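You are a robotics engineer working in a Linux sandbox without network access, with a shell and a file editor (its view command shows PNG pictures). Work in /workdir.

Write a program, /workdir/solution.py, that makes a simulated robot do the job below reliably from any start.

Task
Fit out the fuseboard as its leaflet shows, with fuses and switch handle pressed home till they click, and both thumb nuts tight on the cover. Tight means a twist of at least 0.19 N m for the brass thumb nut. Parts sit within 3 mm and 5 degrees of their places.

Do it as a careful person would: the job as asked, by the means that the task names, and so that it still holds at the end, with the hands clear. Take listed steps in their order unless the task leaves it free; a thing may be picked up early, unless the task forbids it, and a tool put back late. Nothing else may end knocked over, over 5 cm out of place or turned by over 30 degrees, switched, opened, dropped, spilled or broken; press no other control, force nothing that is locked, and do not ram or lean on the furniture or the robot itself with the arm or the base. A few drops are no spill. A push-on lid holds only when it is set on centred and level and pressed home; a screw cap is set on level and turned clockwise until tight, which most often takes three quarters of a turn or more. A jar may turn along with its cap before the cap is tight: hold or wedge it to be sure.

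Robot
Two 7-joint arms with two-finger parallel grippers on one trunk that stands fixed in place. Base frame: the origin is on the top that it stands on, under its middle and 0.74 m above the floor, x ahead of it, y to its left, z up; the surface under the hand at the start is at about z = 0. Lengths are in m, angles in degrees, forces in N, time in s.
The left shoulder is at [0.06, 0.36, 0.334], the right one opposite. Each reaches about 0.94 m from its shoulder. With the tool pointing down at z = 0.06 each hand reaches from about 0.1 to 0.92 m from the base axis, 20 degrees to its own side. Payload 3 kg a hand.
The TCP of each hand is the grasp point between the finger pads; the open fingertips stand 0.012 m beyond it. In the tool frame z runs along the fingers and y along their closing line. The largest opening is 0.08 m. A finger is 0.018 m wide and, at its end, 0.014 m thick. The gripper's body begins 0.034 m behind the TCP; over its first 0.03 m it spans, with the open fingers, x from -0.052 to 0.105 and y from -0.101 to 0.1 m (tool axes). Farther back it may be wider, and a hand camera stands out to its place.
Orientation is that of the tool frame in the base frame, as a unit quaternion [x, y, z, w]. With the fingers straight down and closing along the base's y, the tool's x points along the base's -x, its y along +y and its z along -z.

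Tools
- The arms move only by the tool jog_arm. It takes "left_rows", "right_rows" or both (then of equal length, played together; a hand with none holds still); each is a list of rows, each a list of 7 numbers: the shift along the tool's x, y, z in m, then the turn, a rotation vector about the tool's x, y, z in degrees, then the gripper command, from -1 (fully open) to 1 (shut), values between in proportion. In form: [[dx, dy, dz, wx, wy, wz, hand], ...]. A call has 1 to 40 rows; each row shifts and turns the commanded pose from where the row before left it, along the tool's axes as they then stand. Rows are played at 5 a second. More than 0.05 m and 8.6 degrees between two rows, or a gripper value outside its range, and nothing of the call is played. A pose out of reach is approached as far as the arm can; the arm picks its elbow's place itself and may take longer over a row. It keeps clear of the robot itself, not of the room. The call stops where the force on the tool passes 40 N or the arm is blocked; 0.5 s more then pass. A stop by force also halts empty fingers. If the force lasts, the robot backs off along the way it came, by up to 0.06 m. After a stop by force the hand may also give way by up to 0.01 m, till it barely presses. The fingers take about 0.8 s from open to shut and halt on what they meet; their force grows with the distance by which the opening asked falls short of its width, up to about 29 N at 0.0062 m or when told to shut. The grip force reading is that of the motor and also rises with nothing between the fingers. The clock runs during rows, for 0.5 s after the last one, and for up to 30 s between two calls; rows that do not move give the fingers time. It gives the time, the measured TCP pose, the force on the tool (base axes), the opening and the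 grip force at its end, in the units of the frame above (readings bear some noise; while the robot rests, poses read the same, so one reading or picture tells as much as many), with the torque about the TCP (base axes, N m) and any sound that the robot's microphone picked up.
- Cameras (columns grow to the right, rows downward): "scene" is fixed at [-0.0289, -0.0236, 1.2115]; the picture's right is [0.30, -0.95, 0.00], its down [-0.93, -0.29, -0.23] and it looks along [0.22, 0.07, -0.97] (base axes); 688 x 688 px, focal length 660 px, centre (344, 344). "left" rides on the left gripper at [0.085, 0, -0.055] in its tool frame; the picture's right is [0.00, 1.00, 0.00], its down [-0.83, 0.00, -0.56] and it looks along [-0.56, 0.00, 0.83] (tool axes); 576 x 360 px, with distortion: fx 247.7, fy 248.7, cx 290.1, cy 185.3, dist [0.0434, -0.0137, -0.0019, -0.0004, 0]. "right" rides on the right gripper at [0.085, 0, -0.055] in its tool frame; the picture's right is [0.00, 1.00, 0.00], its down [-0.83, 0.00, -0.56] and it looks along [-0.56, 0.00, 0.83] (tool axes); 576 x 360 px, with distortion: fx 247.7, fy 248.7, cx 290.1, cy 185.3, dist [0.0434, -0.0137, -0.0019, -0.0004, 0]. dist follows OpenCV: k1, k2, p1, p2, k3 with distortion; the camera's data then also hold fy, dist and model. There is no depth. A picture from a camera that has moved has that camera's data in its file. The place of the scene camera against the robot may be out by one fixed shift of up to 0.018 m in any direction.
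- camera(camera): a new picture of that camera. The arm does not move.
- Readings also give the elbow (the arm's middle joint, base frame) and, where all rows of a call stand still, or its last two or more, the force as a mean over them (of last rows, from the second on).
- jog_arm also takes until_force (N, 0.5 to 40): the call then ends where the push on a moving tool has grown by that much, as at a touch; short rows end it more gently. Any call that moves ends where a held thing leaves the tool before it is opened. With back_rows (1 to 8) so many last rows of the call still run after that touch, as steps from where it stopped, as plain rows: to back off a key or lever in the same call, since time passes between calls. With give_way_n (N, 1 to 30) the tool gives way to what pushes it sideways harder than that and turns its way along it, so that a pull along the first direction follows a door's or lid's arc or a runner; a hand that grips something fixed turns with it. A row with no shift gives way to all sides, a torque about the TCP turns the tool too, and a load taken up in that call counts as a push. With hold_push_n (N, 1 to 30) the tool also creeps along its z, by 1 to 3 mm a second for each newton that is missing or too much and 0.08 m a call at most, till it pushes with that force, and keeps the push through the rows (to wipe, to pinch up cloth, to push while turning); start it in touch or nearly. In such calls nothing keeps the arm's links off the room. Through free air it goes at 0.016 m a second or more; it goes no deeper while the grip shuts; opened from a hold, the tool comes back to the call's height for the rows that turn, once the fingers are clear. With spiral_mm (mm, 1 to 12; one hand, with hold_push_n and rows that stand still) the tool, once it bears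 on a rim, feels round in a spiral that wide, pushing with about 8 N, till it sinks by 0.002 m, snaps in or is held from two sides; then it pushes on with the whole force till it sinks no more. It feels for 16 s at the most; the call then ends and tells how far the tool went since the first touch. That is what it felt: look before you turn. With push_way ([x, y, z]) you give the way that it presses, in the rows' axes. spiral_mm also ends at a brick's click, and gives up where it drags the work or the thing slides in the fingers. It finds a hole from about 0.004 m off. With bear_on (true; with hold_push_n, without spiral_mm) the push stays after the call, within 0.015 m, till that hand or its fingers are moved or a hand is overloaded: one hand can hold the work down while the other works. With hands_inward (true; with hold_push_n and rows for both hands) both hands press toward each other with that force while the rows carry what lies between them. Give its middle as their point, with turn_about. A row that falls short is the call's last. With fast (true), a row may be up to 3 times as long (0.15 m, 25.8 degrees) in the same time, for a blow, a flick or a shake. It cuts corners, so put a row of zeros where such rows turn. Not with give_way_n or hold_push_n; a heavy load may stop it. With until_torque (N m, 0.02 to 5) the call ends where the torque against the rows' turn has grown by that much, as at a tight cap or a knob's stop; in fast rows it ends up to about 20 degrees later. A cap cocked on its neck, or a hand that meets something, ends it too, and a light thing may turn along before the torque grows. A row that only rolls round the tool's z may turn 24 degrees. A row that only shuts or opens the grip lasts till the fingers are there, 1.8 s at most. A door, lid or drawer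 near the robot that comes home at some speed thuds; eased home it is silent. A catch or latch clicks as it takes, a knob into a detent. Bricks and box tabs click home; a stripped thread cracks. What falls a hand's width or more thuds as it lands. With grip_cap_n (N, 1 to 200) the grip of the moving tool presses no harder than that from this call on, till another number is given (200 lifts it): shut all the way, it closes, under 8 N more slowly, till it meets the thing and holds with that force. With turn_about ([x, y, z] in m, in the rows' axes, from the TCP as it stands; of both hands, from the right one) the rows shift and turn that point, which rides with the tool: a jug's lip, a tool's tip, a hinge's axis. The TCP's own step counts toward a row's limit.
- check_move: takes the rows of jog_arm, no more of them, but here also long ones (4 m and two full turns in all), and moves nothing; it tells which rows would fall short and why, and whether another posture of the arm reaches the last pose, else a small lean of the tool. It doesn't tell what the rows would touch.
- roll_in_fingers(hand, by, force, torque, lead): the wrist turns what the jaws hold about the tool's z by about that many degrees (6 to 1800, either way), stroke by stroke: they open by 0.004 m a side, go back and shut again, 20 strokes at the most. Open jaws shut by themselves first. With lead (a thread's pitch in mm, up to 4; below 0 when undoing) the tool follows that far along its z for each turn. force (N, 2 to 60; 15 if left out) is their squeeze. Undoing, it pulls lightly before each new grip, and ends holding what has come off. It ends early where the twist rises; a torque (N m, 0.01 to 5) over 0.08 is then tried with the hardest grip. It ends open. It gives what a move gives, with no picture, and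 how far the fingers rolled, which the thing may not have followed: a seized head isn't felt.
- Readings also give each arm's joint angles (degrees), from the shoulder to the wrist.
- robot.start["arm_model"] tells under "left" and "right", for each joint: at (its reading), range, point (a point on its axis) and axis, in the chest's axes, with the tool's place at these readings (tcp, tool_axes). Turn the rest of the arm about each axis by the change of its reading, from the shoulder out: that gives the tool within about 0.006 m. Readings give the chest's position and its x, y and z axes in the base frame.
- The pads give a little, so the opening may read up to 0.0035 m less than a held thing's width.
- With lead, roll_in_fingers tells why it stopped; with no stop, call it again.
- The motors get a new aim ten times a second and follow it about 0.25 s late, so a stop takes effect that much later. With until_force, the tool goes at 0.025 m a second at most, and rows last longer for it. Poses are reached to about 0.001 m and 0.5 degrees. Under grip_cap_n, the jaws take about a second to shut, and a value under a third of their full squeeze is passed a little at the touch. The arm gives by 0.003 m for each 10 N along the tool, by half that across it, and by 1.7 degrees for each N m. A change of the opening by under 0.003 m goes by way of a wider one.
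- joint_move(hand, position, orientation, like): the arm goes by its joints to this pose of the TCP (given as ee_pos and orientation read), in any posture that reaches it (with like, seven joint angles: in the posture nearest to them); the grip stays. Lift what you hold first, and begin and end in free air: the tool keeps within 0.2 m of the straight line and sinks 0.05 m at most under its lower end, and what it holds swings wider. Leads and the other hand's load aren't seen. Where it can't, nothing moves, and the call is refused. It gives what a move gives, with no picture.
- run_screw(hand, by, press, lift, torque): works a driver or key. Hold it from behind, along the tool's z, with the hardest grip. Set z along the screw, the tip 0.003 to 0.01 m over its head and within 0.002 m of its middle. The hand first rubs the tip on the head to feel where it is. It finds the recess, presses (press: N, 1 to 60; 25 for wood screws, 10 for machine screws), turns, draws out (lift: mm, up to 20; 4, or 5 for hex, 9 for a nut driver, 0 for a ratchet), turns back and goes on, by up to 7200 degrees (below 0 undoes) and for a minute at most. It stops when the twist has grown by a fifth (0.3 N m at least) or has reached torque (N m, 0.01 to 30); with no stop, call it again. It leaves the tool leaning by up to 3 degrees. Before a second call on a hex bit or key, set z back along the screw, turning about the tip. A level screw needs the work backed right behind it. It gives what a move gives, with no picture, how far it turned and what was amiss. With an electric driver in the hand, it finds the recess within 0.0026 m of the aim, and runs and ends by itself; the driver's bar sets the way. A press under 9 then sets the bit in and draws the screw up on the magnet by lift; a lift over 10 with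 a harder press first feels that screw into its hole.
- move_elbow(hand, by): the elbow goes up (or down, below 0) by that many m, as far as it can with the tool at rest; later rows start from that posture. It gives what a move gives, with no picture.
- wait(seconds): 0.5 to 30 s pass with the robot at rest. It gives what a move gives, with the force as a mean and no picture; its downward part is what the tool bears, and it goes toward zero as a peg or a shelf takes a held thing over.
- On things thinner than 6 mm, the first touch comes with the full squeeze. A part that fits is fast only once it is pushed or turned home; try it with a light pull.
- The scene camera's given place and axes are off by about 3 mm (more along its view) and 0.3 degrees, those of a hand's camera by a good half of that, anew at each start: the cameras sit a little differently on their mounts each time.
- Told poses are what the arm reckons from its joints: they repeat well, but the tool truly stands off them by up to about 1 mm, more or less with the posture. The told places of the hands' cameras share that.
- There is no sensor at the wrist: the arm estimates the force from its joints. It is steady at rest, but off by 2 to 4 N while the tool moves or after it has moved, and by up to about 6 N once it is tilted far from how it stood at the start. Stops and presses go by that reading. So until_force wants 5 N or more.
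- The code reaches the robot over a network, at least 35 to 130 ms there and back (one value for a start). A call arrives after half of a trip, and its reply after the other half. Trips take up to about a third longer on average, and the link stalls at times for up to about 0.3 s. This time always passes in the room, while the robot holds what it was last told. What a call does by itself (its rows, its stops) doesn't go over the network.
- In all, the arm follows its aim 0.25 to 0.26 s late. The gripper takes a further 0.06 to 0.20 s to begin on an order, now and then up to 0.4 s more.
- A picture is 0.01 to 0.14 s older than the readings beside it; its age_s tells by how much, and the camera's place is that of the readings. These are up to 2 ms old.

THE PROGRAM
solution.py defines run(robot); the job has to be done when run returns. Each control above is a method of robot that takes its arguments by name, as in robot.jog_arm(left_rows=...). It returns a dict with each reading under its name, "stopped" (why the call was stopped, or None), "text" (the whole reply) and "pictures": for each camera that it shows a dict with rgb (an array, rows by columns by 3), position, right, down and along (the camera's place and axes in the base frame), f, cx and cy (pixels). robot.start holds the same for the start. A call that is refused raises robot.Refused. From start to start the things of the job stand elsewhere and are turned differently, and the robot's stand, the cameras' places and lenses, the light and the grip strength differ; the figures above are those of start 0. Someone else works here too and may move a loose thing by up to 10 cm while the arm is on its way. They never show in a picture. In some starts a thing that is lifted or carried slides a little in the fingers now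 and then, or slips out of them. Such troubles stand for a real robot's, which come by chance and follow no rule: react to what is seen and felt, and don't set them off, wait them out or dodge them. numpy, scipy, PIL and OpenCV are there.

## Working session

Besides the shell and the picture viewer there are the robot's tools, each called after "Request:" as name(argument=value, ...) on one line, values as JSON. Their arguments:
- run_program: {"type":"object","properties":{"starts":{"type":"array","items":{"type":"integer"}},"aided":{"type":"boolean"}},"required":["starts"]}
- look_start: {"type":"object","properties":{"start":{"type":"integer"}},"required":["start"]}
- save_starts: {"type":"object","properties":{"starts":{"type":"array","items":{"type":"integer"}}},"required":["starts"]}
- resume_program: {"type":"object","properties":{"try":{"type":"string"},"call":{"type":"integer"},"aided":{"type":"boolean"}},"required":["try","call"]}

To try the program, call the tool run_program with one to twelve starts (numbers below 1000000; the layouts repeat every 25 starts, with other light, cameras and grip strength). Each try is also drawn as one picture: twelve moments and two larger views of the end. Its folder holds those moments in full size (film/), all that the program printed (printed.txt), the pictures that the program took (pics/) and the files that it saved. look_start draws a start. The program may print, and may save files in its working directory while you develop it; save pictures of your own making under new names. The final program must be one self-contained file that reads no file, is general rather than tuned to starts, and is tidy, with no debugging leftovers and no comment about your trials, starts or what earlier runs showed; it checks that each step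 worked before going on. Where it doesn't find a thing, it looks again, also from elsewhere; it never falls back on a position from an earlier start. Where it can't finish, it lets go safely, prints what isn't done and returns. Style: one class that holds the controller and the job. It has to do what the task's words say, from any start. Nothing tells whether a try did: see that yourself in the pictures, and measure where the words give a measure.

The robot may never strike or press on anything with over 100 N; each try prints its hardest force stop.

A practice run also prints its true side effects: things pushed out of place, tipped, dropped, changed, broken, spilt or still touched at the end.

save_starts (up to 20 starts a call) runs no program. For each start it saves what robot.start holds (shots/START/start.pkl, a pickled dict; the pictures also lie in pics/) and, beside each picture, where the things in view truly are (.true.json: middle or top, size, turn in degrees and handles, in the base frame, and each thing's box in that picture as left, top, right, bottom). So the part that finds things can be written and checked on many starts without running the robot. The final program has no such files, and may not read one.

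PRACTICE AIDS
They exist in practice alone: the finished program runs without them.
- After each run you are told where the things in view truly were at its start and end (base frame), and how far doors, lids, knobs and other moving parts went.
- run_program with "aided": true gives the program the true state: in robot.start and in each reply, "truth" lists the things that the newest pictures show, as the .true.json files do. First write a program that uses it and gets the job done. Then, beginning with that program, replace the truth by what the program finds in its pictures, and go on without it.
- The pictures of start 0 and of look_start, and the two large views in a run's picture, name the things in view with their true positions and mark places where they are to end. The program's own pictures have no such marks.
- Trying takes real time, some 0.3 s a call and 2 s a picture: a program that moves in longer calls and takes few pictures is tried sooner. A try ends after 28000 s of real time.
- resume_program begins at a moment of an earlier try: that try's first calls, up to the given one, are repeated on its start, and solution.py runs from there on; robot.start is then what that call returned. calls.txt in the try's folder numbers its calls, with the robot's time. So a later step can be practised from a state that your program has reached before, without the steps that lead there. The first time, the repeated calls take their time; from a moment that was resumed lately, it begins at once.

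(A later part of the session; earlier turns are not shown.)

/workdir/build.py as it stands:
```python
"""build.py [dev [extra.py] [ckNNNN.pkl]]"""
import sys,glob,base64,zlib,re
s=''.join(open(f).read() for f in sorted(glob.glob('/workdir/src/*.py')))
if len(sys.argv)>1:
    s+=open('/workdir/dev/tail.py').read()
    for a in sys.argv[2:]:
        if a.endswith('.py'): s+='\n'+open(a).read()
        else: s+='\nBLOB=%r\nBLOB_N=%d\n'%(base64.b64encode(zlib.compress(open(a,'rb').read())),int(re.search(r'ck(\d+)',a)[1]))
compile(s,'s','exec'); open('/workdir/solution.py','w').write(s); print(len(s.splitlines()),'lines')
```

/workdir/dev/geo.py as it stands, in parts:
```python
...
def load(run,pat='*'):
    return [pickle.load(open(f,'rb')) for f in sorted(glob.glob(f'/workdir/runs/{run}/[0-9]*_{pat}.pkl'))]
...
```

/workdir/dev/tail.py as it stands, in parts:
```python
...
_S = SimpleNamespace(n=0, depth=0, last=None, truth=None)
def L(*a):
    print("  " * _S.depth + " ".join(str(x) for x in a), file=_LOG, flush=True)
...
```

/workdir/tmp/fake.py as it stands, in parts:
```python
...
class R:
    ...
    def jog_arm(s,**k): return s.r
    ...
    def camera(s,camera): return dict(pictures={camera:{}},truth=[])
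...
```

```bash
cd /workdir; python dev/sum.py 016_start3 60 140 200 | cut -c1-230
```

```text
#60 t144 r 1  (295.2 18.7 123.8 y-113.3 l179.6) F [-0.7 -0.6 -1.2] Tz 0.03 w23.5
#61 t146 r 4  (295.4 18.7 169.0 y-113.3 l179.5) F [-0.3 -0.4 -1.0] Tz 0.0 w23.5
> is_seated right <brown cover None 0.48> (-30.0 0.0 58.5 y180.0 l0.0)
< measure_board (283.0 -9.1 0.3 y-113.0 l0.1)  score 0.63
< is_seated True  <brown cover (294.8 18.5 58.5 y67.0 l0.0) 0.36>TRUE err [ 0.8  1.5 -0. ] yaw -113.0 tilt 0 z [0.058 0.123]
#63 t147 r 3  (294.8 18.1 223.1 y-113.3 l179.4) F [-1.7 -0.1 -0.4] Tz -0.11 w23.5
< insert True
< install <brown cover (294.8 18.5 58.5 y67.0 l0.0) 0.36> 1.7s
CHECKPOINT 63
> install nut brass -140
< plan_to_seat <plan right c1.2 pick(464.0 -66.9 17.8 y-89.9 l180.0) hold(-0.0 0.0 18.0 y-90.0 l180.0) open 35.8 to(337.8 119.8 114.3 y97.0 l0.0)> 2.0s
> fetch <brass nut (464.0 -66.9 -0.2 y0.1 l0.0) 0.78> <plan right c1.2 pick(464.0 -66.9 17.8 y-89.9 l180.0) hold(-0.0 0.0 18.0 y-90.0 l180.0) open 35.8 to(337.8 119.8 114.3 y97.0 l0.0)>
#64 t150 r 1  (294.8 18.1 223.2 y-113.3 l179.6) F [-1.6 0.0 -0.8] Tz -0.08 w35.5
#65 t153 joint r   (463.5 -66.5 185.1 y-89.8 l179.8) F [-1.4 -1.6 -1.3] Tz 0.02 w35.5
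obs <white carrier (468.8 93.2 0.0 y69.4 l0.0) 0.50> moved 0.7 0.3
obs <brass nut (464.4 -67.1 -0.1 y0.1 l0.0) 0.84> moved 0.5 0.0
obs <brass nut (472.1 -20.8 -0.1 y-0.3 l0.0) 0.80> moved 0.5 0.0
#68 t156 r 5  (464.4 -66.7 57.2 y-89.8 l179.8) F [-2.4 -0.7 0.0] Tz 0.06 w35.5
obs <brass nut (463.8 -66.8 -0.0 y0.1 l0.0) 0.87> moved 0.7 0.0
obs <brass nut (471.5 -20.4 -0.0 y-0.3 l0.0) 0.86> moved 0.7 0.0
#70 t158 r 8 uf9 (463.6 -66.6 18.0 y-90.0 l179.8) F [-0.1 0.2 0.2] Tz 0.15 w35.5
#71 t159 r 1  (463.5 -66.6 18.0 y-90.0 l179.8) F [-0.4 0.1 0.2] Tz 0.18 w23.5
#73 t160 r 2  (464.0 -66.7 37.6 y-90.0 l180.0) F [-2.1 0.0 -0.5] Tz 0.15 w23.5
#74 t162 r 6  (463.8 -66.9 184.6 y-90.0 l179.8) F [0.5 0.2 -0.7] Tz -0.14 w23.5
< fetch True 1.2s
> insert right (-140.0 0.0 114.3 y0.0 l0.0)
#75 t165 joint r   (337.7 120.9 184.5 y-83.2 l179.8) F [-1.0 -1.1 -1.5] Tz 0.01 w23.5
< way_to <way (338.2 120.5 132.0 y-83.1 l179.8)>
< measure_load <ns>  hold (0.7 0.5 17.7 y-90.1 l179.8) score 0.42 TRUE err [-0.7  1.2 -0.2] yaw -138.0 tilt 0 z [0.167 0.181]
< measure_board (283.4 -9.3 0.1 y-113.0 l0.2)  score 0.53
#78 t166 r 3  (337.8 120.6 144.7 y-83.2 l179.4) F [-1.6 -0.5 -0.9] Tz 0.04 w23.5
< measure_load <ns>  hold (0.7 0.5 17.7 y-90.1 l179.8) score 0.41 TRUE err [-0.5  0.9  0. ] yaw -138.0 tilt 1 z [0.127 0.141]
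< measure_board (283.5 -9.1 -0.7 y-112.9 l0.1)  score 0.49
#80 t168 r 1  (337.9 120.5 138.3 y-83.2 l179.4) F [-1.2 0.2 -1.5] Tz 0.08 w23.5
> press_home right (338.2 120.3 131.6 y-83.0 l179.7) False
#81 t169 r 3 uf7 (337.9 120.6 132.2 y-83.2 l179.5) F [-2.9 0.6 -0.2] Tz 0.18 w23.5 STOP stopped in row 3 (right hand): the force on the tool changed by as much as was asked; the commanded pose
< press_home True
#82 t170 r 1  (337.9 120.6 132.2 y-83.2 l179.5) F [-2.6 1.1 -0.1] Tz 0.18 w23.5
#83 t171 r 1  (337.9 120.6 132.1 y-83.2 l179.5) F [-1.6 0.5 0.2] Tz 0.19 w35.5
#84 t172 r 4  (338.0 120.4 176.9 y-83.2 l179.5) F [-0.8 -0.1 1.0] Tz -0.03 w35.5
> is_seated right <brass nut None 0.41> (-140.0 -0.0 114.3 y120.0 l0.0)
< measure_board (283.1 -9.2 -0.4 y-112.9 l0.1)  score 0.52
< is_seated True  <brass nut (338.0 119.8 114.3 y7.1 l0.0) 0.84>TRUE err [-0.   0.8  0.3] yaw -139.0 tilt 0 z [0.114 0.128]
#86 t173 r 2  (337.6 120.4 184.5 y-83.2 l179.5) F [-0.8 -1.7 -0.9] Tz -0.07 w35.5
< insert True
< install <brass nut (338.0 119.8 114.3 y7.1 l0.0) 0.84> 3.9s
> take_hold_of_nut <brass nut (338.0 119.8 114.3 y7.1 l0.0) 0.84>
#87 t174 r 1  (337.6 120.4 184.5 y-83.2 l179.5) F [-0.8 -1.7 -1.1] Tz -0.05 w35.5
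#88 t175 joint r   (338.0 120.1 189.7 y-90.1 l179.8) F [-1.2 -0.7 -0.8] Tz -0.12 w35.5
< take_hold_of_nut [right <way (338.0 119.8 129.8 y-90.0 l180.0)>]
#90 t176 r 2  (337.9 120.6 160.0 y-90.0 l179.8) F [-1.8 0.4 0.6] Tz 0.07 w35.5
< measure_board (283.1 -9.3 -0.4 y-113.0 l0.1)  score 0.51
#92 t178 r 4  (337.5 119.9 129.9 y-90.0 l179.8) F [-0.4 -1.5 -0.5] Tz 0.09 w35.5
[("right joints allow a turn about the tool's z of" [180.0 -220.0])] [58.5 19.0 1.4 126.4 -0.6 34.7 -29.6]
#93 t245 roll_ r   (338.1 119.2 126.4 y109.5 l179.6) F [-1.2 -1.0 -0.9] Tz 0.02 w38.5
['clock: 245.3' 'fingers rolled: 1060.0' 'strokes: 7']
NUT [([0.338 0.119 0.118] -121.0 [0.111 0.125])]
#95 t311 roll_ r   (337.7 119.5 123.7 y109.0 l179.5) F [-1.1 -1.2 -0.6] Tz 0.11 w38.5
['clock: 311.2' 'fingers rolled: 900.0' 'strokes: 6']
NUT [([0.337 0.119 0.116] 57.0 [0.109 0.123])]
NUT [([0.337 0.119 0.116] 57.0 [0.109 0.123])]
#98 t313 r 2  (337.7 119.4 123.6 y113.0 l179.6) F [-1.8 0.7 -1.0] Tz -0.05 w36.2
#99 t314 r 2  (337.8 119.4 123.7 y109.3 l179.5) F [-0.3 0.7 -0.3] Tz 0.07 w36.2
#100 t315 r 1  (337.5 119.3 123.7 y109.3 l179.5) F [-2.6 -0.1 -0.3] Tz 0.08 w23.8
#101 t316 r 3  (337.5 119.3 123.7 y106.3 l179.5) F [-2.0 0.2 1.4] Tz -0.01 w23.8
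[-0.15 0.07 -0.01] 39.9
NUT [([0.337 0.119 0.116] 53.0 [0.109 0.123])]
#103 t317 r 3  (337.5 119.3 123.7 y103.0 l179.4) F [-6.6 -1.0 0.3] Tz 0.06 w23.8
[0.04 -0.37 0.06] 40.3
NUT [([0.337 0.119 0.116] 50.0 [0.109 0.123])]
#105 t318 r 3  (337.4 119.3 123.6 y100.5 l179.4) F [-5.1 -1.2 -1.2] Tz 0.09 w23.8
[0.04 -0.23 0.09] 40.1
NUT [([0.337 0.119 0.116] 47.0 [0.108 0.123])]
#107 t320 r 3  (337.4 119.3 123.6 y97.3 l179.4) F [-3.8 -1.3 -0.1] Tz -0.01 w23.8
[0.01 -0.06 -0.01] 39.9
NUT [([0.337 0.119 0.115] 44.0 [0.108 0.123])]
#109 t321 r 3  (337.3 119.3 123.6 y94.1 l179.4) F [-3.8 -2.0 -0.6] Tz -0.09 w23.8
[0.07 -0.05 -0.09] 39.5
NUT [([0.337 0.119 0.115] 41.0 [0.108 0.122])]
#111 t322 r 3  (337.3 119.3 123.6 y91.1 l179.3) F [-4.6 0.3 -0.3] Tz -0.01 w23.8
[-0.08 -0.07 -0.01] 39.9
NUT [([0.337 0.119 0.115] 37.0 [0.108 0.122])]
#113 t324 r 3  (337.2 119.3 123.6 y88.4 l179.2) F [-7.3 -3.7 0.6] Tz 0.0 w23.8
[-0.2 -0.32 0.0] 39.5
NUT [([0.337 0.119 0.115] 34.0 [0.108 0.122])]
#115 t325 r 3  (337.2 119.3 123.6 y85.2 l179.2) F [-6.0 -2.3 -0.7] Tz -0.03 w23.8
[-0.11 -0.17 -0.03] 39.8
NUT [([0.337 0.119 0.115] 31.0 [0.108 0.122])]
#117 t326 r 3  (337.1 119.3 123.5 y82.1 l179.4) F [-5.4 -2.0 -0.5] Tz 0.04 w23.5
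[-0.13 -0.21 0.04] 40.2
NUT [([0.337 0.119 0.115] 26.0 [0.108 0.122])]
#119 t327 r 3  (337.1 119.4 123.5 y80.8 l179.3) F [-4.0 -4.2 -1.0] Tz -0.06 w23.5
[0.0 -0.1 -0.06] 39.8
NUT [([0.337 0.119 0.115] 24.0 [0.108 0.122])]
#121 t328 r 3  (337.1 119.4 123.5 y80.8 l179.3) F [-4.3 -4.7 -1.3] Tz -0.11 w23.5
[0.04 -0.05 -0.11] 40.2
NUT [([0.337 0.119 0.115] 24.0 [0.108 0.122])]
#123 t329 r 3  (337.1 119.4 123.5 y80.8 l179.2) F [-4.5 -4.4 -1.0] Tz -0.11 w23.5
[0.08 -0.12 -0.11] 40.0
NUT [([0.337 0.119 0.115] 24.0 [0.108 0.122])]
#125 t330 r 3  (337.1 119.4 123.5 y80.8 l179.2) F [-4.3 -4.5 -1.1] Tz -0.13 w23.5
[0.1 -0.12 -0.13] 39.9
NUT [([0.337 0.119 0.115] 24.0 [0.108 0.122])]
#127 t331 r 3  (337.1 119.4 123.5 y80.8 l179.1) F [-3.5 -4.8 -1.1] Tz -0.11 w23.5
[0.14 -0.09 -0.11] 40.3
NUT [([0.337 0.119 0.115] 24.0 [0.108 0.122])]
#129 t333 r 1  (337.1 119.4 123.5 y80.8 l179.1) F [-0.8 -0.7 -1.9] Tz -0.1 w35.5
NUT [([0.337 0.119 0.115] 24.0 [0.108 0.122])]
#131 t334 r 24  (337.3 119.6 125.7 y80.8 l179.1) F [-1.0 -0.5 -2.0] Tz -0.07 w35.5
CHECKPOINT 131
> install nut brass 80
< plan_to_seat <plan right c1.4 pick(471.5 -20.4 18.0 y-90.3 l180.0) hold(-0.0 0.0 18.0 y-90.0 l180.0) open 35.8 to(251.9 -83.0 114.3 y7.0 l0.0)> 2.4s
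> fetch <brass nut (471.5 -20.4 -0.0 y-0.3 l0.0) 0.86> <plan right c1.4 pick(471.5 -20.4 18.0 y-90.3 l180.0) hold(-0.0 0.0 18.0 y-90.0 l180.0) open 35.8 to(251.9 -83.0 114.3 y7.0 l0.0)>
#132 t337 r 1  (337.4 119.6 125.7 y80.8 l179.1) F [-1.1 -0.2 -2.1] Tz 0.0 w35.5
#133 t338 joint r   (341.3 105.3 122.7 y91.5 l175.8) F [-1.9 1.3 0.8] Tz 0.03 w35.5 STOP stopped (right hand): the force on the tool passed its limit at 52 N (the readings are from after the stop); 
TRAVEL FAILED right [ -3.  13.  43. 130. -14.  41. -40.] from [124.  49. -70. 122.  61.  59. 108.]
< fetch False
< plan_to_seat <plan right c1.4 pick(471.5 -20.4 18.0 y-0.3 l180.0) hold(0.0 0.0 18.0 y-0.0 l180.0) open 35.8 to(251.9 -83.0 114.3 y-83.0 l0.0)> 2.2s
> fetch <brass nut (471.5 -20.4 -0.0 y-0.3 l0.0) 0.86> <plan right c1.4 pick(471.5 -20.4 18.0 y-0.3 l180.0) hold(0.0 0.0 18.0 y-0.0 l180.0) open 35.8 to(251.9 -83.0 114.3 y-83.0 l0.0)>
#134 t341 r 1  (341.3 105.4 123.0 y91.2 l175.5) F [-2.1 1.2 1.0] Tz 0.03 w35.5
TRAVEL FAILED right [ -12.   16.   52.  130.  -19.   42. -127.] from [124.  49. -70. 122.  60.  59. 108.]
< fetch False
< plan_to_seat <plan right c1.4 pick(471.5 -20.4 18.0 y179.7 l180.0) hold(-0.0 0.0 18.0 y180.0 l180.0) open 35.8 to(251.9 -83.0 114.3 y97.0 l0.0)> 2.4s
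> fetch <brass nut (471.5 -20.4 -0.0 y-0.3 l0.0) 0.86> <plan right c1.4 pick(471.5 -20.4 18.0 y179.7 l180.0) hold(-0.0 0.0 18.0 y180.0 l180.0) open 35.8 to(251.9 -83.0 114.3 y97.0 l0.0)>
#135 t344 r 1  (341.3 105.4 123.0 y91.2 l175.5) F [-2.4 1.1 1.4] Tz 0.01 w35.5
#136 t347 joint r   (471.5 -19.8 185.2 y179.7 l179.6) F [-1.4 -0.7 -1.4] Tz -0.12 w35.5
obs <red carrier (499.1 155.3 0.0 y69.6 l0.0) 0.72> moved 1.1 0.5
obs <white carrier (468.9 93.4 0.1 y69.7 l0.0) 0.57> moved 0.3 0.3
obs <brass nut (471.9 -20.6 -0.0 y-0.3 l0.0) 0.79> moved 0.4 0.0
#139 t349 r 5  (472.2 -20.2 57.6 y179.7 l179.9) F [-0.6 -0.2 -0.4] Tz 0.05 w35.5
obs <white carrier None 0.31>   LOST
obs <brass nut (471.8 -20.6 0.1 y-0.3 l0.0) 0.85> moved 0.2 0.0
```

```bash
cd /workdir; python dev/sum.py 016_start3 158 400 200 | cut -c1-150 | grep -v '^obs' | head -150
```

```text
#158 t370 joint r   (438.0 -441.4 267.0 y-149.0 l179.4) F [-2.6 -0.7 0.1] Tz -0.14 w35.5
#159 t372 joint r   (127.4 -766.6 360.9 y144.3 l179.9) F [-0.4 1.2 -0.8] Tz 0.03 w35.5
#160 t374 l 1  (127.7 765.8 360.4 y-144.3 l179.9) F [-1.8 -0.8 1.1] Tz 0.14 w36.0
#161 t376 joint l   (513.8 414.8 279.8 y138.1 l179.8) F [-1.7 -0.8 1.2] Tz -0.02 w36.0
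#162 t379 joint l   (251.3 -82.6 189.7 y60.0 l179.9) F [-1.8 2.5 2.3] Tz 0.14 w36.0
< take_hold_of_nut [left <way (251.8 -82.6 129.8 y60.0 l180.0)>]
#164 t380 l 2  (251.7 -82.8 160.3 y60.0 l179.9) F [-2.6 0.3 0.8] Tz 0.05 w36.0
< measure_board (282.7 -8.6 -0.9 y-113.0 l0.1)  score 0.48
#166 t382 l 4  (251.4 -81.7 129.8 y60.0 l179.9) F [-1.3 1.3 1.3] Tz 0.05 w36.0
[("left joints allow a turn about the tool's z of" [200.0 -180.0])] [55.3 9.8 10.8 141.1 -3.5 29.2 -51.0]
#167 t384 l 7  (251.4 -81.6 129.6 y-131.6 l179.9) F [-3.1 0.8 2.7] Tz -0.07 w36.0
#168 t385 l 1  (251.7 -82.1 129.8 y-132.2 l179.7) F [-0.5 -1.6 3.2] Tz -0.01 w24.0
#169 t387 l 9  (250.3 -83.3 129.2 y11.8 l179.7) F [-3.8 -2.7 0.3] Tz -0.06 w23.8
[("left joints allow a turn about the tool's z of" [150.0 -220.0])] [46.4 10.5 19.5 141.0 -6.6 29.2 -96.8]
#170 t389 l 1  (251.1 -82.2 129.1 y12.0 l179.7) F [-1.1 0.4 0.6] Tz -0.08 w35.7
#171 t391 l 9  (251.1 -82.4 128.8 y-131.7 l179.9) F [-2.8 1.3 0.9] Tz 0.04 w35.7
#172 t392 l 1  (251.5 -82.6 128.9 y-131.8 l179.8) F [-1.4 0.2 2.0] Tz 0.11 w24.0
#173 t394 l 9  (250.0 -83.3 128.3 y11.4 l179.9) F [-6.2 -4.9 1.9] Tz -0.04 w24.0
[("left joints allow a turn about the tool's z of" [150.0 -220.0])] [49.7 10.4 16.4 140.9 -5.8 29.3 -97.7]
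#174 t396 l 1  (250.0 -83.3 128.3 y11.3 l179.8) F [-2.0 -0.9 2.1] Tz -0.05 w36.0
#175 t399 l 9  (251.1 -82.3 128.2 y-131.7 l179.9) F [-0.9 0.3 0.7] Tz -0.03 w36.0
#176 t400 l 1  (251.9 -82.0 128.1 y-131.8 l179.9) F [0.3 0.3 1.9] Tz 0.01 w24.0
#177 t402 l 9  (249.6 -83.6 127.7 y11.4 l180.0) F [-6.7 -1.5 2.8] Tz -0.17 w23.8
[("left joints allow a turn about the tool's z of" [150.0 -230.0])] [51.4 10.4 14.8 141.0 -5.4 29.0 -97.9]
#178 t404 l 1  (249.7 -83.6 127.7 y11.3 l179.9) F [-2.6 -0.7 1.6] Tz -0.21 w35.7
#179 t407 l 9  (250.8 -82.5 127.5 y-131.6 l179.9) F [-2.7 2.0 1.2] Tz -0.03 w35.7
#180 t408 l 1  (252.0 -82.2 127.3 y-131.7 l179.8) F [-0.5 0.8 2.1] Tz 0.01 w23.5
#181 t409 l 9  (252.4 -83.5 127.2 y176.3 l179.8) F [1.2 0.0 1.7] Tz 0.04 w23.5 STOP stopped in row 4 (left hand): the torque grew by the amount asked;
[("left joints allow a turn about the tool's z of" [280.0 -60.0])] [72.6 10.2 -5.8 141.0 2.3 28.7 61.3]
NUT [([0.337 0.119 0.115] 24.0 [0.108 0.122])]
#183 t410 l 1  (252.4 -83.5 127.2 y176.3 l179.8) F [0.9 0.3 1.5] Tz 0.02 w35.5
#184 t413 l 9  (251.9 -84.0 127.8 y-86.7 l179.6) F [-1.0 0.5 0.8] Tz -0.1 w35.5
#185 t414 l 1  (250.9 -83.8 127.9 y-86.8 l179.5) F [-4.3 -0.4 3.1] Tz -0.06 w23.5
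#186 t415 l 9  (250.3 -83.7 127.6 y-150.5 l179.6) F [-2.1 0.7 1.0] Tz -0.01 w23.5 STOP stopped in row 4 (left hand): the torque grew by the amount ask
[("left joints allow a turn about the tool's z of" [300.0 -60.0])] [141.1 33.9 -70.9 137.4 51.4 42.6 60.9]
NUT [([0.337 0.119 0.115] 24.0 [0.108 0.122])]
#188 t417 l 1  (250.3 -83.7 127.6 y-150.8 l179.7) F [-0.4 1.3 0.6] Tz 0.01 w35.5
#189 t418 l 9  (249.4 -84.0 128.1 y-86.0 l179.8) F [-1.7 0.3 1.0] Tz -0.19 w35.5
#190 t419 l 1  (250.7 -83.5 126.9 y-86.6 l179.9) F [1.6 0.4 1.2] Tz -0.14 w23.8
#191 t422 l 9  (250.8 -83.1 126.3 y64.6 l179.8) F [-1.4 0.7 0.7] Tz 0.14 w23.5 STOP stopped in row 9 (left hand): the torque grew by the amount asked;
[("left joints allow a turn about the tool's z of" [150.0 -200.0])] [117.9 16.1 -48.6 140.1 23.7 31.1 -65.5]
NUT [([0.337 0.119 0.115] 24.0 [0.108 0.122])]
#193 t423 l 1  (250.7 -83.2 126.2 y64.6 l179.8) F [-2.1 0.1 0.9] Tz 0.1 w35.5
#194 t425 l 9  (250.6 -83.1 126.5 y-86.4 l179.8) F [-0.9 0.5 0.9] Tz -0.04 w35.5
#195 t426 l 1  (250.8 -83.0 126.5 y-86.6 l179.8) F [0.7 1.4 3.1] Tz -0.06 w23.5
#196 t428 l 9  (250.9 -83.1 126.1 y138.9 l179.9) F [-2.3 1.8 2.5] Tz -0.04 w23.5 STOP stopped in row 7 (left hand): the torque grew by the amount aske
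[("left joints allow a turn about the tool's z of" [230.0 -130.0])] [131.4 23.2 -61.3 138.9 37.0 35.2 -0.5]
NUT [([0.337 0.119 0.115] 24.0 [0.108 0.122])]
#198 t429 l 1  (250.9 -83.1 126.1 y138.9 l179.9) F [-2.1 0.4 2.0] Tz -0.05 w35.5
#199 t431 l 9  (250.6 -83.0 126.0 y-86.3 l179.7) F [-1.7 -0.2 2.2] Tz -0.08 w35.5
#200 t432 l 1  (250.9 -83.1 126.2 y-86.4 l179.8) F [-0.7 0.8 2.3] Tz -0.1 w24.0
#201 t434 l 9  (251.0 -83.4 125.6 y57.4 l179.7) F [-0.9 -1.2 1.3] Tz -0.05 w24.0
[("left joints allow a turn about the tool's z of" [150.0 -210.0])] [116.6 16.0 -47.5 140.0 23.4 31.3 -72.6]
#202 t435 l 1  (251.0 -83.4 125.5 y57.5 l179.7) F [-2.0 -0.8 1.5] Tz -0.02 w36.0
#203 t438 l 9  (250.5 -83.7 125.3 y-86.5 l179.9) F [-2.2 0.2 0.9] Tz -0.15 w36.0
#204 t439 l 1  (250.9 -83.6 125.2 y-86.6 l179.9) F [-2.8 1.0 0.8] Tz -0.17 w23.8
#205 t441 l 9  (250.7 -83.3 124.6 y57.3 l179.9) F [-1.2 -0.3 1.3] Tz -0.04 w23.8
[("left joints allow a turn about the tool's z of" [150.0 -210.0])] [116.2 16.0 -47.0 140.2 22.8 30.7 -72.2]
#206 t443 l 1  (250.7 -83.3 124.5 y57.4 l179.9) F [-2.7 -0.1 1.5] Tz -0.04 w35.7
#207 t445 l 9  (250.8 -83.2 124.6 y-86.2 l179.8) F [-1.0 0.3 0.5] Tz -0.1 w35.7
#208 t446 l 1  (250.8 -83.2 124.5 y-86.7 l179.9) F [-0.3 1.0 3.2] Tz -0.02 w23.5
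#209 t449 l 9  (250.8 -83.3 123.8 y57.2 l179.9) F [-1.3 2.0 1.2] Tz -0.12 w23.5
[("left joints allow a turn about the tool's z of" [150.0 -210.0])] [116.1 16.1 -46.9 140.1 23.6 30.8 -72.9]
#210 t450 l 1  (250.8 -83.2 123.8 y57.3 l179.9) F [-1.1 0.4 0.7] Tz -0.06 w35.5
#211 t453 l 9  (250.5 -83.4 123.4 y-86.4 l179.9) F [-2.0 -0.2 1.7] Tz 0.08 w35.5
#212 t454 l 1  (250.9 -83.5 123.4 y-86.4 l179.7) F [-0.9 0.1 2.7] Tz 0.08 w23.5
#213 t457 l 9  (251.0 -83.0 122.7 y57.4 l179.8) F [-0.8 1.0 2.7] Tz 0.14 w23.5
[("left joints allow a turn about the tool's z of" [150.0 -210.0])] [116.2 16.3 -46.9 140.2 24.2 30.6 -73.3]
#214 t458 l 1  (251.0 -83.0 122.7 y57.4 l179.8) F [-1.7 0.4 1.1] Tz 0.19 w35.5
#215 t461 l 9  (250.7 -83.5 122.9 y-86.1 l179.9) F [-2.0 0.6 0.5] Tz 0.0 w35.5
#216 t462 l 1  (250.9 -83.5 122.9 y-86.8 l179.8) F [-2.3 -0.1 0.4] Tz 0.0 w23.8
#217 t464 l 9  (250.8 -83.3 122.2 y57.4 l179.9) F [-1.8 0.2 1.3] Tz -0.13 w23.5
[("left joints allow a turn about the tool's z of" [150.0 -210.0])] [115.6 16.3 -46.3 140.1 23.8 30.5 -72.8]
#218 t465 l 1  (250.7 -83.1 122.1 y57.4 l179.9) F [-1.5 -0.5 1.3] Tz -0.13 w35.5
#219 t468 l 9  (250.6 -83.1 122.1 y-86.1 l179.7) F [-3.0 0.8 1.6] Tz -0.06 w35.5
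#220 t468 l 1  (250.7 -82.9 121.9 y-86.6 l179.7) F [-0.8 1.4 1.3] Tz -0.02 w35.5
#221 t469 l 3  (250.6 -82.9 121.9 y-86.6 l179.7) F [-0.6 2.1 1.2] Tz -0.02 w35.5
NUT [([0.337 0.119 0.115] 24.0 [0.108 0.122])]
#223 t470 l 2  (250.8 -82.9 121.9 y-86.6 l179.8) F [-2.2 1.5 0.6] Tz -0.02 w35.5
#224 t471 l 2  (250.6 -83.1 122.0 y-90.4 l179.8) F [-1.5 0.6 0.9] Tz 0.02 w35.5
#225 t472 l 1  (250.7 -83.0 122.0 y-90.5 l179.8) F [-0.6 -0.1 2.6] Tz -0.05 w23.5
#226 t474 l 3  (250.7 -83.0 122.2 y-93.2 l179.8) F [-3.0 0.5 0.6] Tz 0.11 w23.5
[-0.07 -0.06 0.11] 40.0
NUT [([0.337 0.119 0.115] 24.0 [0.108 0.122])]
#228 t475 l 3  (250.7 -83.0 122.2 y-96.3 l179.8) F [1.0 -0.6 2.6] Tz -0.07 w23.5
[-0.01 0.32 -0.07] 39.8
NUT [([0.337 0.119 0.115] 24.0 [0.108 0.122])]
#230 t476 l 3  (250.7 -83.1 122.2 y-99.1 l179.8) F [1.3 -1.3 2.8] Tz -0.03 w23.5
[0.1 0.34 -0.03] 39.9
NUT [([0.337 0.119 0.115] 24.0 [0.108 0.122])]
#232 t477 l 3  (250.7 -83.2 122.2 y-102.0 l179.8) F [-3.3 2.0 3.7] Tz -0.09 w23.5
[-0.03 -0.15 -0.09] 39.8
NUT [([0.337 0.119 0.115] 24.0 [0.108 0.122])]
#234 t479 l 3  (250.7 -83.1 122.2 y-105.0 l179.9) F [-3.6 1.1 2.9] Tz -0.08 w23.5
[0.11 -0.07 -0.08] 39.5
NUT [([0.337 0.119 0.115] 24.0 [0.108 0.122])]
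#236 t480 l 3  (250.7 -83.1 122.2 y-108.1 l179.8) F [1.6 -0.7 0.0] Tz 0.1 w23.5
[-0.11 0.11 0.1] 39.8
NUT [([0.337 0.119 0.115] 24.0 [0.108 0.122])]
#238 t481 l 3  (250.7 -83.1 122.2 y-110.9 l179.8) F [-1.7 -2.0 0.8] Tz 0.15 w23.5
[0.21 0.0 0.15] 39.5
NUT [([0.337 0.119 0.115] 24.0 [0.108 0.122])]
#240 t482 l 3  (250.7 -83.1 122.2 y-113.9 l179.7) F [-2.7 1.2 3.6] Tz 0.34 w23.5
[-0.13 -0.23 0.34] 40.7
NUT [([0.337 0.119 0.115] 24.0 [0.108 0.122])]
#242 t484 l 3  (250.7 -83.1 122.2 y-116.8 l179.8) F [-0.5 0.3 1.6] Tz 0.29 w23.5
[-0.16 -0.15 0.29] 39.7
NUT [([0.337 0.119 0.115] 24.0 [0.108 0.122])]
#244 t485 l 3  (250.7 -83.1 122.2 y-119.8 l179.9) F [0.5 -3.2 2.5] Tz 0.22 w23.8
[0.32 0.12 0.22] 39.7
NUT [([0.337 0.119 0.115] 24.0 [0.108 0.122])]
#246 t486 l 3  (250.6 -83.2 122.2 y-123.2 l179.9) F [-0.8 0.8 4.0] Tz 0.14 w24.0
[-0.06 -0.08 0.14] 39.6
NUT [([0.337 0.119 0.115] 24.0 [0.108 0.122])]
#248 t487 l 3  (250.6 -83.2 122.2 y-126.0 l179.9) F [-0.6 -0.8 1.6] Tz 0.09 w24.0
[0.03 -0.07 0.09] 40.3
NUT [([0.337 0.119 0.115] 24.0 [0.108 0.122])]
#250 t489 l 3  (250.7 -83.1 122.2 y-129.1 l179.8) F [1.2 -1.1 1.9] Tz 0.16 w24.0
[0.12 0.18 0.16] 40.2
NUT [([0.337 0.119 0.115] 24.0 [0.108 0.122])]
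#252 t490 l 3  (250.6 -83.2 122.2 y-132.1 l179.9) F [-2.7 1.0 2.0] Tz 0.01 w24.0
[-0.08 -0.08 0.01] 39.7
NUT [([0.337 0.119 0.115] 24.0 [0.108 0.122])]
#254 t491 l 1  (250.6 -83.2 122.1 y-132.2 l179.9) F [-0.8 0.6 0.6] Tz -0.07 w36.0
NUT [([0.337 0.119 0.115] 24.0 [0.108 0.122])]
#256 t496 l 23  (251.9 -82.8 189.9 y59.4 l179.7) F [-1.8 -1.4 1.7] Tz -0.15 w36.0
> stand_clear
#257 t500 joint l   (512.9 398.2 257.8 y137.0 l171.5) F [0.4 -0.4 0.5] Tz -0.05 w36.0
#258 t504 joint l   (127.3 766.6 361.1 y-144.4 l179.8) F [-2.4 -0.9 1.7] Tz -0.2 w36.0
< stand_clear None
```

```bash
cd /workdir; ls runs/016_start3 | grep -v '^p0' | head -20; cat runs/016_start3/printed.txt | head; sed -n '90,100p;236,246p' runs/016_start3/calls.txt | cut -c1-250; grep -n "torque" runs/016_start3/log.txt | head -3 | cut -c1-300
```

```text
calls.txt
ck0037.pkl
ck0063.pkl
ck0131.pkl
film
film.png
log.txt
pics
printed.txt
solution.py
calls 258 clock 503.9 cpu 108
90 176.3 s jog_arm
91 176.4 s camera
92 177.8 s jog_arm
93 245.3 s roll_in_fingers
94 245.3 s camera
95 311.2 s roll_in_fingers
96 311.2 s camera
97 311.3 s camera
98 312.8 s jog_arm
99 313.8 s jog_arm
100 314.8 s jog_arm
236 479.9 s jog_arm
237 479.9 s camera
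238 481.1 s jog_arm
239 481.2 s camera
240 482.4 s jog_arm
241 482.5 s camera
242 483.6 s jog_arm
243 483.7 s camera
244 484.9 s jog_arm
245 485.0 s camera
246 486.2 s jog_arm
366:#181 t409 jog_a l 9  (252.4 -83.5 127.2 y176.3 l179.8) F [1.2, 0.0, 1.7] Tz 0.04 w23.5 STOP stopped in row 4 (left hand): the torque grew by the amount asked; the commanded pose is now the measured one
373:#186 t415 jog_a l 9  (250.3 -83.7 127.6 y-150.5 l179.6) F [-2.1, 0.7, 1.0] Tz -0.01 w23.5 STOP stopped in row 4 (left hand): the torque grew by the amount asked; the commanded pose is now the measured one
380:#191 t422 jog_a l 9  (250.8 -83.1 126.3 y64.6 l179.8) F [-1.4, 0.7, 0.7] Tz 0.14 w23.5 STOP stopped in row 9 (left hand): the torque grew by the amount asked; the commanded pose is now the measured one
```

```bash
cd /workdir; python - <<'E'
import pickle,glob
for n in (94,96,120,182,241,255):
    p=pickle.load(open(f'runs/016_start3/p{n:04d}.pkl','rb'))
    print(n,[t for t in p['truth'] if 'nut' in t['name']], [t['name'] for t in p['truth']])
print(p['read']['text'])
E
nproc
```

```text
94 [{'name': 'brass thumb nut', 'centre': [0.338, 0.119, 0.118], 'size': [0.024, 0.024, 0.014], 'yaw': -121.0, 'tilt': 0, 'foot_top_z': [0.111, 0.125]}] ['spare fuseboard', 'red fuse shield', 'blue fuse shield', 'white fuse shield', 'green fuse shield', 'white fuse shield', 'yellow fuse shield', 'clear fuse cover', 'red fuse carrier', 'blue fuse carrier', 'white fuse carrier', 'green fuse carrier', 'white fuse carrier', 'yellow fuse carrier', 'main switch handle', 'brass thumb nut']
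96 [{'name': 'brass thumb nut', 'centre': [0.337, 0.119, 0.116], 'size': [0.024, 0.024, 0.014], 'yaw': 57.0, 'tilt': 0, 'foot_top_z': [0.109, 0.123]}] ['spare fuseboard', 'red fuse shield', 'blue fuse shield', 'white fuse shield', 'green fuse shield', 'white fuse shield', 'yellow fuse shield', 'clear fuse cover', 'red fuse carrier', 'blue fuse carrier', 'white fuse carrier', 'green fuse carrier', 'white fuse carrier', 'yellow fuse carrier', 'main switch handle', 'brass thumb nut']
120 [{'name': 'brass thumb nut', 'centre': [0.337, 0.119, 0.115], 'size': [0.024, 0.024, 0.014], 'yaw': 24.0, 'tilt': 0, 'foot_top_z': [0.108, 0.122]}] ['spare fuseboard', 'red fuse shield', 'blue fuse shield', 'white fuse shield', 'green fuse shield', 'white fuse shield', 'yellow fuse shield', 'clear fuse cover', 'red fuse carrier', 'blue fuse carrier', 'white fuse carrier', 'green fuse carrier', 'white fuse carrier', 'yellow fuse carrier', 'main switch handle', 'brass thumb nut']
182 [{'name': 'brass thumb nut', 'centre': [0.337, 0.119, 0.115], 'size': [0.024, 0.024, 0.014], 'yaw': 24.0, 'tilt': 0, 'foot_top_z': [0.108, 0.122]}] ['spare fuseboard', 'red fuse shield', 'blue fuse shield', 'white fuse shield', 'green fuse shield', 'white fuse shield', 'yellow fuse shield', 'clear fuse cover', 'red fuse carrier', 'blue fuse carrier', 'white fuse carrier', 'green fuse carrier', 'white fuse carrier', 'yellow fuse carrier', 'main switch handle', 'brass thumb nut']
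241 [{'name': 'brass thumb nut', 'centre': [0.337, 0.119, 0.115], 'size': [0.024, 0.024, 0.014], 'yaw': 24.0, 'tilt': 0, 'foot_top_z': [0.108, 0.122]}] ['spare fuseboard', 'red fuse shield', 'blue fuse shield', 'white fuse shield', 'green fuse shield', 'white fuse shield', 'yellow fuse shield', 'clear fuse cover', 'red fuse carrier', 'blue fuse carrier', 'white fuse carrier', 'green fuse carrier', 'white fuse carrier', 'yellow fuse carrier', 'main switch handle', 'brass thumb nut']
255 [{'name': 'brass thumb nut', 'centre': [0.337, 0.119, 0.115], 'size': [0.024, 0.024, 0.014], 'yaw': 24.0, 'tilt': 0, 'foot_top_z': [0.108, 0.122]}] ['spare fuseboard', 'red fuse shield', 'blue fuse shield', 'white fuse shield', 'green fuse shield', 'white fuse shield', 'yellow fuse shield', 'clear fuse cover', 'red fuse carrier', 'blue fuse carrier', 'white fuse carrier', 'green fuse carrier', 'white fuse carrier', 'yellow fuse carrier', 'main switch handle', 'brass thumb nut']
clock: 491.0
left_ee_pos: [0.2506, -0.0832, 0.1221]
left_orientation: [-0.405, 0.914, 0.0, -0.001]
left_wrist_force: [-0.8, 0.6, 0.6]
left_mean force: [-1.56, 0.38, 0.94]
left_wrist_torque: [0.01, 0.1, -0.07]
left_width: 0.036
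left_finger_force: 0.0
left_joint angles: [141.6, 37.4, -71.4, 136.7, 55.0, 44.6, 76.9]
left_elbow: [-0.058, 0.167, 0.5689]
right_ee_pos: [0.1278, -0.7666, 0.3608]
right_orientation: [0.306, 0.952, 0.0, 0.001]
right_wrist_force: [-1.7, -2.4, -0.5]
right_mean force: [-1.68, -2.16, -0.59]
right_wrist_torque: [0.32, -0.12, -0.01]
right_width: 0.0355
right_finger_force: 0.0
right_joint angles: [-80.1, -25.0, -0.4, 140.0, -0.1, 64.9, -44.8]
right_elbow: [0.0489, -0.3019, 0.655]
left joints allow a turn about the tool's z of: [320.0, -40.0]
chest position: [0.0003, -0.0002, 0.334]
chest axes: [[1.0, 0.0, 0.0], [0.0, 1.0, 0.0], [0.0, 0.0, 1.0]]
stops so far: 1, the hardest at 52 N
2
```

```bash
cd /workdir; cat > dev/x_roll.py <<'E'
def experiment(robot):
    hand = "right"
    def short(r): return [l for l in r["text"].split("\n") if not l.startswith(("left", "chest", "right_o", "right_elb"))]
    def nutstate():
        robot.camera(camera=hand); L("NUT", [(t["centre"], t["yaw"], t["foot_top_z"]) for t in _S.truth if "nut" in t["name"]])
    def jog(rows, **k): return robot.jog_arm(**{hand + "_rows": rows}, **k)
    L(list(robot.start.keys()))
    jog([[0, 0, 0, 0, 0, -24, 0.1]] * 9); nutstate()
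    for by, torque in ((150, 0.08), (150, 0.08), (150, 0.22), (150, 0.22), (60, 0.3), (60, 0.5)):
        r = robot.roll_in_fingers(hand=hand, by=by, force=15, torque=torque, lead=1.0)
        L("ROLL", by, torque, short(r), {k: v for k, v in r.items() if not k.startswith(("left", "right", "chest", "text", "truth", "pictures"))}); nutstate()
        allow = r[hand + " joints allow a turn about the tool's z of"]
        n = int(max(0, 230 - allow[0]) // 24)
        if n: jog([[0, 0, 0, 0, 0, -24, 0.1]] * n)
    jog([[0, 0, 0, 0, 0, 0, 1]])
    for s in range(12):
        r = jog([[0, 0, 0, 0, 0, 4, 1]] + [[0, 0, 0, 0, 0, 0, 1]] * 2); nutstate()
    jog([[0, 0, 0, 0, 0, 0, 0.1]])
    for cap in (4, 8, 12, 16, 20, 25):
        jog([[0, 0, 0, 0, 0, 0, 1]] * 8, grip_cap_n=cap)
        r = jog([[0, 0, 0, 0, 0, -4, 1]] * 4); L("cap", cap, r[hand + "_finger_force"]); nutstate()
        jog([[0, 0, 0, 0, 0, 0, 0.1]]); jog([[0, 0, 0, 0, 0, 16, 0.1]])
E
python build.py dev dev/x_roll.py
```

```text
1654 lines
```

Request:
resume_program(try="016_start3", call=95, aided=true)

```text
start 3: the program ran to its end; ended at 323 s after 4 calls; force stops 0; side effects: none; picture: runs/017_start3/film.png
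truly, at the start (base frame, m): spare fuseboard middle [0.283, -0.01, 0.06], turned -113.0 degrees; red fuse shield middle [0.34, -0.447, 0.008], turned -19.0 degrees; blue fuse shield middle [0.291, -0.263, 0.008], turned 106.0 degrees; white fuse shield middle [0.469, -0.452, 0.008], turned -118.0 degrees; green fuse shield middle [0.207, -0.308, 0.008], turned -52.0 degrees; white fuse shield middle [0.385, -0.29, 0.008], turned -85.0 degrees; yellow fuse shield middle [0.484, -0.345, 0.008], turned -94.0 degrees; clear fuse cover middle [0.378, 0.33, 0.033], turned -88.0 degrees; red fuse carrier middle [0.498, 0.154, 0.02], turned -110.0 degrees; blue fuse carrier middle [0.199, 0.319, 0.02], turned -155.0 degrees; white fuse carrier middle [0.51, 0.447, 0.02], turned 127.0 degrees; green fuse carrier middle [0.382, 0.533, 0.02], turned -162.0 degrees; white fuse carrier middle [0.468, 0.092, 0.02], turned -110.0 degrees; yellow fuse carrier middle [0.177, 0.239, 0.02], turned -88.0 degrees; main switch handle middle [0.382, -0.385, 0.012], turned 52.0 degrees; brass thumb nut middle [0.464, -0.068, 0.007], turned -144.0 degrees
truly, at the end (base frame, m): spare fuseboard middle [0.283, -0.01, 0.06], turned -113.0 degrees; clear fuse cover middle [0.294, 0.017, 0.091], turned -113.0 degrees; red fuse carrier middle [0.498, 0.154, 0.02], turned -110.0 degrees; white fuse carrier middle [0.51, 0.447, 0.02], turned 127.0 degrees; green fuse carrier middle [0.382, 0.533, 0.02], turned -162.0 degrees; brass thumb nut middle [0.337, 0.119, 0.115], turned -94.0 degrees; brass thumb nut middle [0.471, -0.022, 0.007], turned 90.0 degrees; grooved fuse rest middle [0.295, 0.34, 0.01], turned -90.0 degrees; fuseboard leaflet middle [0.688, 0.106, 0.133], turned -91.0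 degrees
Traceback (most recent call last):
  File "solution.py", line 1625, in run
    if "experiment" in globals(): experiment(robot)
                                  ~~~~~~~~~~^^^^^^^
  File "solution.py", line 1644, in experiment
    allow = r[hand + " joints allow a turn about the tool's z of"]
            ~^^^^^^^^^^^^^^^^^^^^^^^^^^^^^^^^^^^^^^^^^^^^^^^^^^^^^
KeyError: "right joints allow a turn about the tool's z of"

calls 4 clock 322.9 cpu 1
```

```bash
cd /workdir; cat runs/017_start3/log.txt | cut -c1-900 | head -12
```

```text
/workdir/runs/017_start3
['stopped', 'text', 'clock', 'left_ee_pos', 'left_orientation', 'left_wrist_force', 'left_mean force', 'left_wrist_torque', 'left_width', 'left_finger_force', 'left_joint angles', 'left_elbow', 'right_ee_pos', 'right_orientation', 'right_wrist_force', 'right_mean force', 'right_wrist_torque', 'right_width', 'right_finger_force', 'right_joint angles', 'right_elbow', 'chest position', 'chest axes', 'fingers rolled', 'strokes', 'truth', 'pictures', 'arm_model']
#1 t314 jog_a r 9  (338.2 118.8 123.9 y-34.4 l179.4) F [-0.6, 0.6, -0.8] Tz 0.04 w36.2
#2 camera right
NUT [([0.337, 0.119, 0.116], 57.0, [0.109, 0.123])]
#3 t323 roll_ r   (337.4 119.6 123.4 y175.2 l179.5) F [-1.5, -0.1, -0.5] Tz 0.0 w38.0
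ROLL 150 0.08 ['clock: 322.9', 'right_ee_pos: [0.3374, 0.1196, 0.1234]', 'right_wrist_force: [-1.5, -0.1, -0.5]', 'right_mean force: [-1.69, 0.55, -0.29]', 'right_wrist_torque: [0.0, -0.21, 0.0]', 'right_width: 0.038', 'right_finger_force: 0.1', 'right_joint angles: [61.2, 19.7, -1.3, 126.4, 1.6, 34.0, 63.5]', 'fingers rolled: 150.0', 'strokes: 2'] {'stopped': None, 'clock': 322.9, 'fingers rolled': 150.0, 'strokes': 2}
#4 camera right
NUT [([0.337, 0.119, 0.115], -94.0, [0.108, 0.122])]
Traceback (most recent call last):
  File "solution.py", line 1625, in run
    if "experiment" in globals(): experiment(robot)
```

```bash
cd /workdir; python - <<'E'
s=open('dev/x_roll.py').read()
s=s.replace('''        allow = r[hand + " joints allow a turn about the tool's z of"]
        n = int(max(0, 230 - allow[0]) // 24)''','''        n = int(max(0, r[hand + "_joint angles"][6] + 100) // 24)''')
s=s.replace("((150, 0.08), (150, 0.08), (150, 0.22), (150, 0.22), (60, 0.3), (60, 0.5))","((150, 0.08), (150, 0.08), (150, 0.08), (150, 0.08), (150, 0.22), (150, 0.22), (60, 0.3), (60, 0.5))")
open('dev/x_roll.py','w').write(s)
E
python build.py dev dev/x_roll.py
```

```text
1653 lines
```

Request:
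resume_program(try="016_start3", call=95, aided=true)

```text
start 3: the program ran to its end; ended at 474 s after 80 calls; force stops 0; side effects: none; picture: runs/018_start3/film.png
truly, at the start (base frame, m): spare fuseboard middle [0.283, -0.01, 0.06], turned -113.0 degrees; red fuse shield middle [0.34, -0.447, 0.008], turned -19.0 degrees; blue fuse shield middle [0.291, -0.263, 0.008], turned 106.0 degrees; white fuse shield middle [0.469, -0.452, 0.008], turned -118.0 degrees; green fuse shield middle [0.207, -0.308, 0.008], turned -52.0 degrees; white fuse shield middle [0.385, -0.29, 0.008], turned -85.0 degrees; yellow fuse shield middle [0.484, -0.345, 0.008], turned -94.0 degrees; clear fuse cover middle [0.378, 0.33, 0.033], turned -88.0 degrees; red fuse carrier middle [0.498, 0.154, 0.02], turned -110.0 degrees; blue fuse carrier middle [0.199, 0.319, 0.02], turned -155.0 degrees; white fuse carrier middle [0.51, 0.447, 0.02], turned 127.0 degrees; green fuse carrier middle [0.382, 0.533, 0.02], turned -162.0 degrees; white fuse carrier middle [0.468, 0.092, 0.02], turned -110.0 degrees; yellow fuse carrier middle [0.177, 0.239, 0.02], turned -88.0 degrees; main switch handle middle [0.382, -0.385, 0.012], turned 52.0 degrees; brass thumb nut middle [0.464, -0.068, 0.007], turned -144.0 degrees
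truly, at the end (base frame, m): spare fuseboard middle [0.283, -0.01, 0.06], turned -113.0 degrees; clear fuse cover middle [0.294, 0.017, 0.091], turned -113.0 degrees; red fuse carrier middle [0.498, 0.154, 0.02], turned -110.0 degrees; blue fuse carrier middle [0.199, 0.319, 0.02], turned -155.0 degrees; white fuse carrier middle [0.51, 0.447, 0.02], turned 127.0 degrees; green fuse carrier middle [0.382, 0.533, 0.02], turned -162.0 degrees; white fuse carrier middle [0.468, 0.092, 0.02], turned -110.0 degrees; yellow fuse carrier middle [0.177, 0.239, 0.02], turned -88.0 degrees; brass thumb nut middle [0.337, 0.119, 0.115], turned -165.0 degrees; grooved fuse rest middle [0.295, 0.34, 0.01], turned -90.0 degrees; fuseboard leaflet middle [0.688, 0.106, 0.133], turned -91.0 degrees; poaching cup middle [0.175, 0.865, 0.024], turned 5.0 degrees; poaching cup middle [0.175, 0.975, 0.024], turned -25.0 degrees; poacher lid middle [0.355, 0.91, 0.032], turned -90.0 degrees
calls 80 clock 474.1 cpu 1
```

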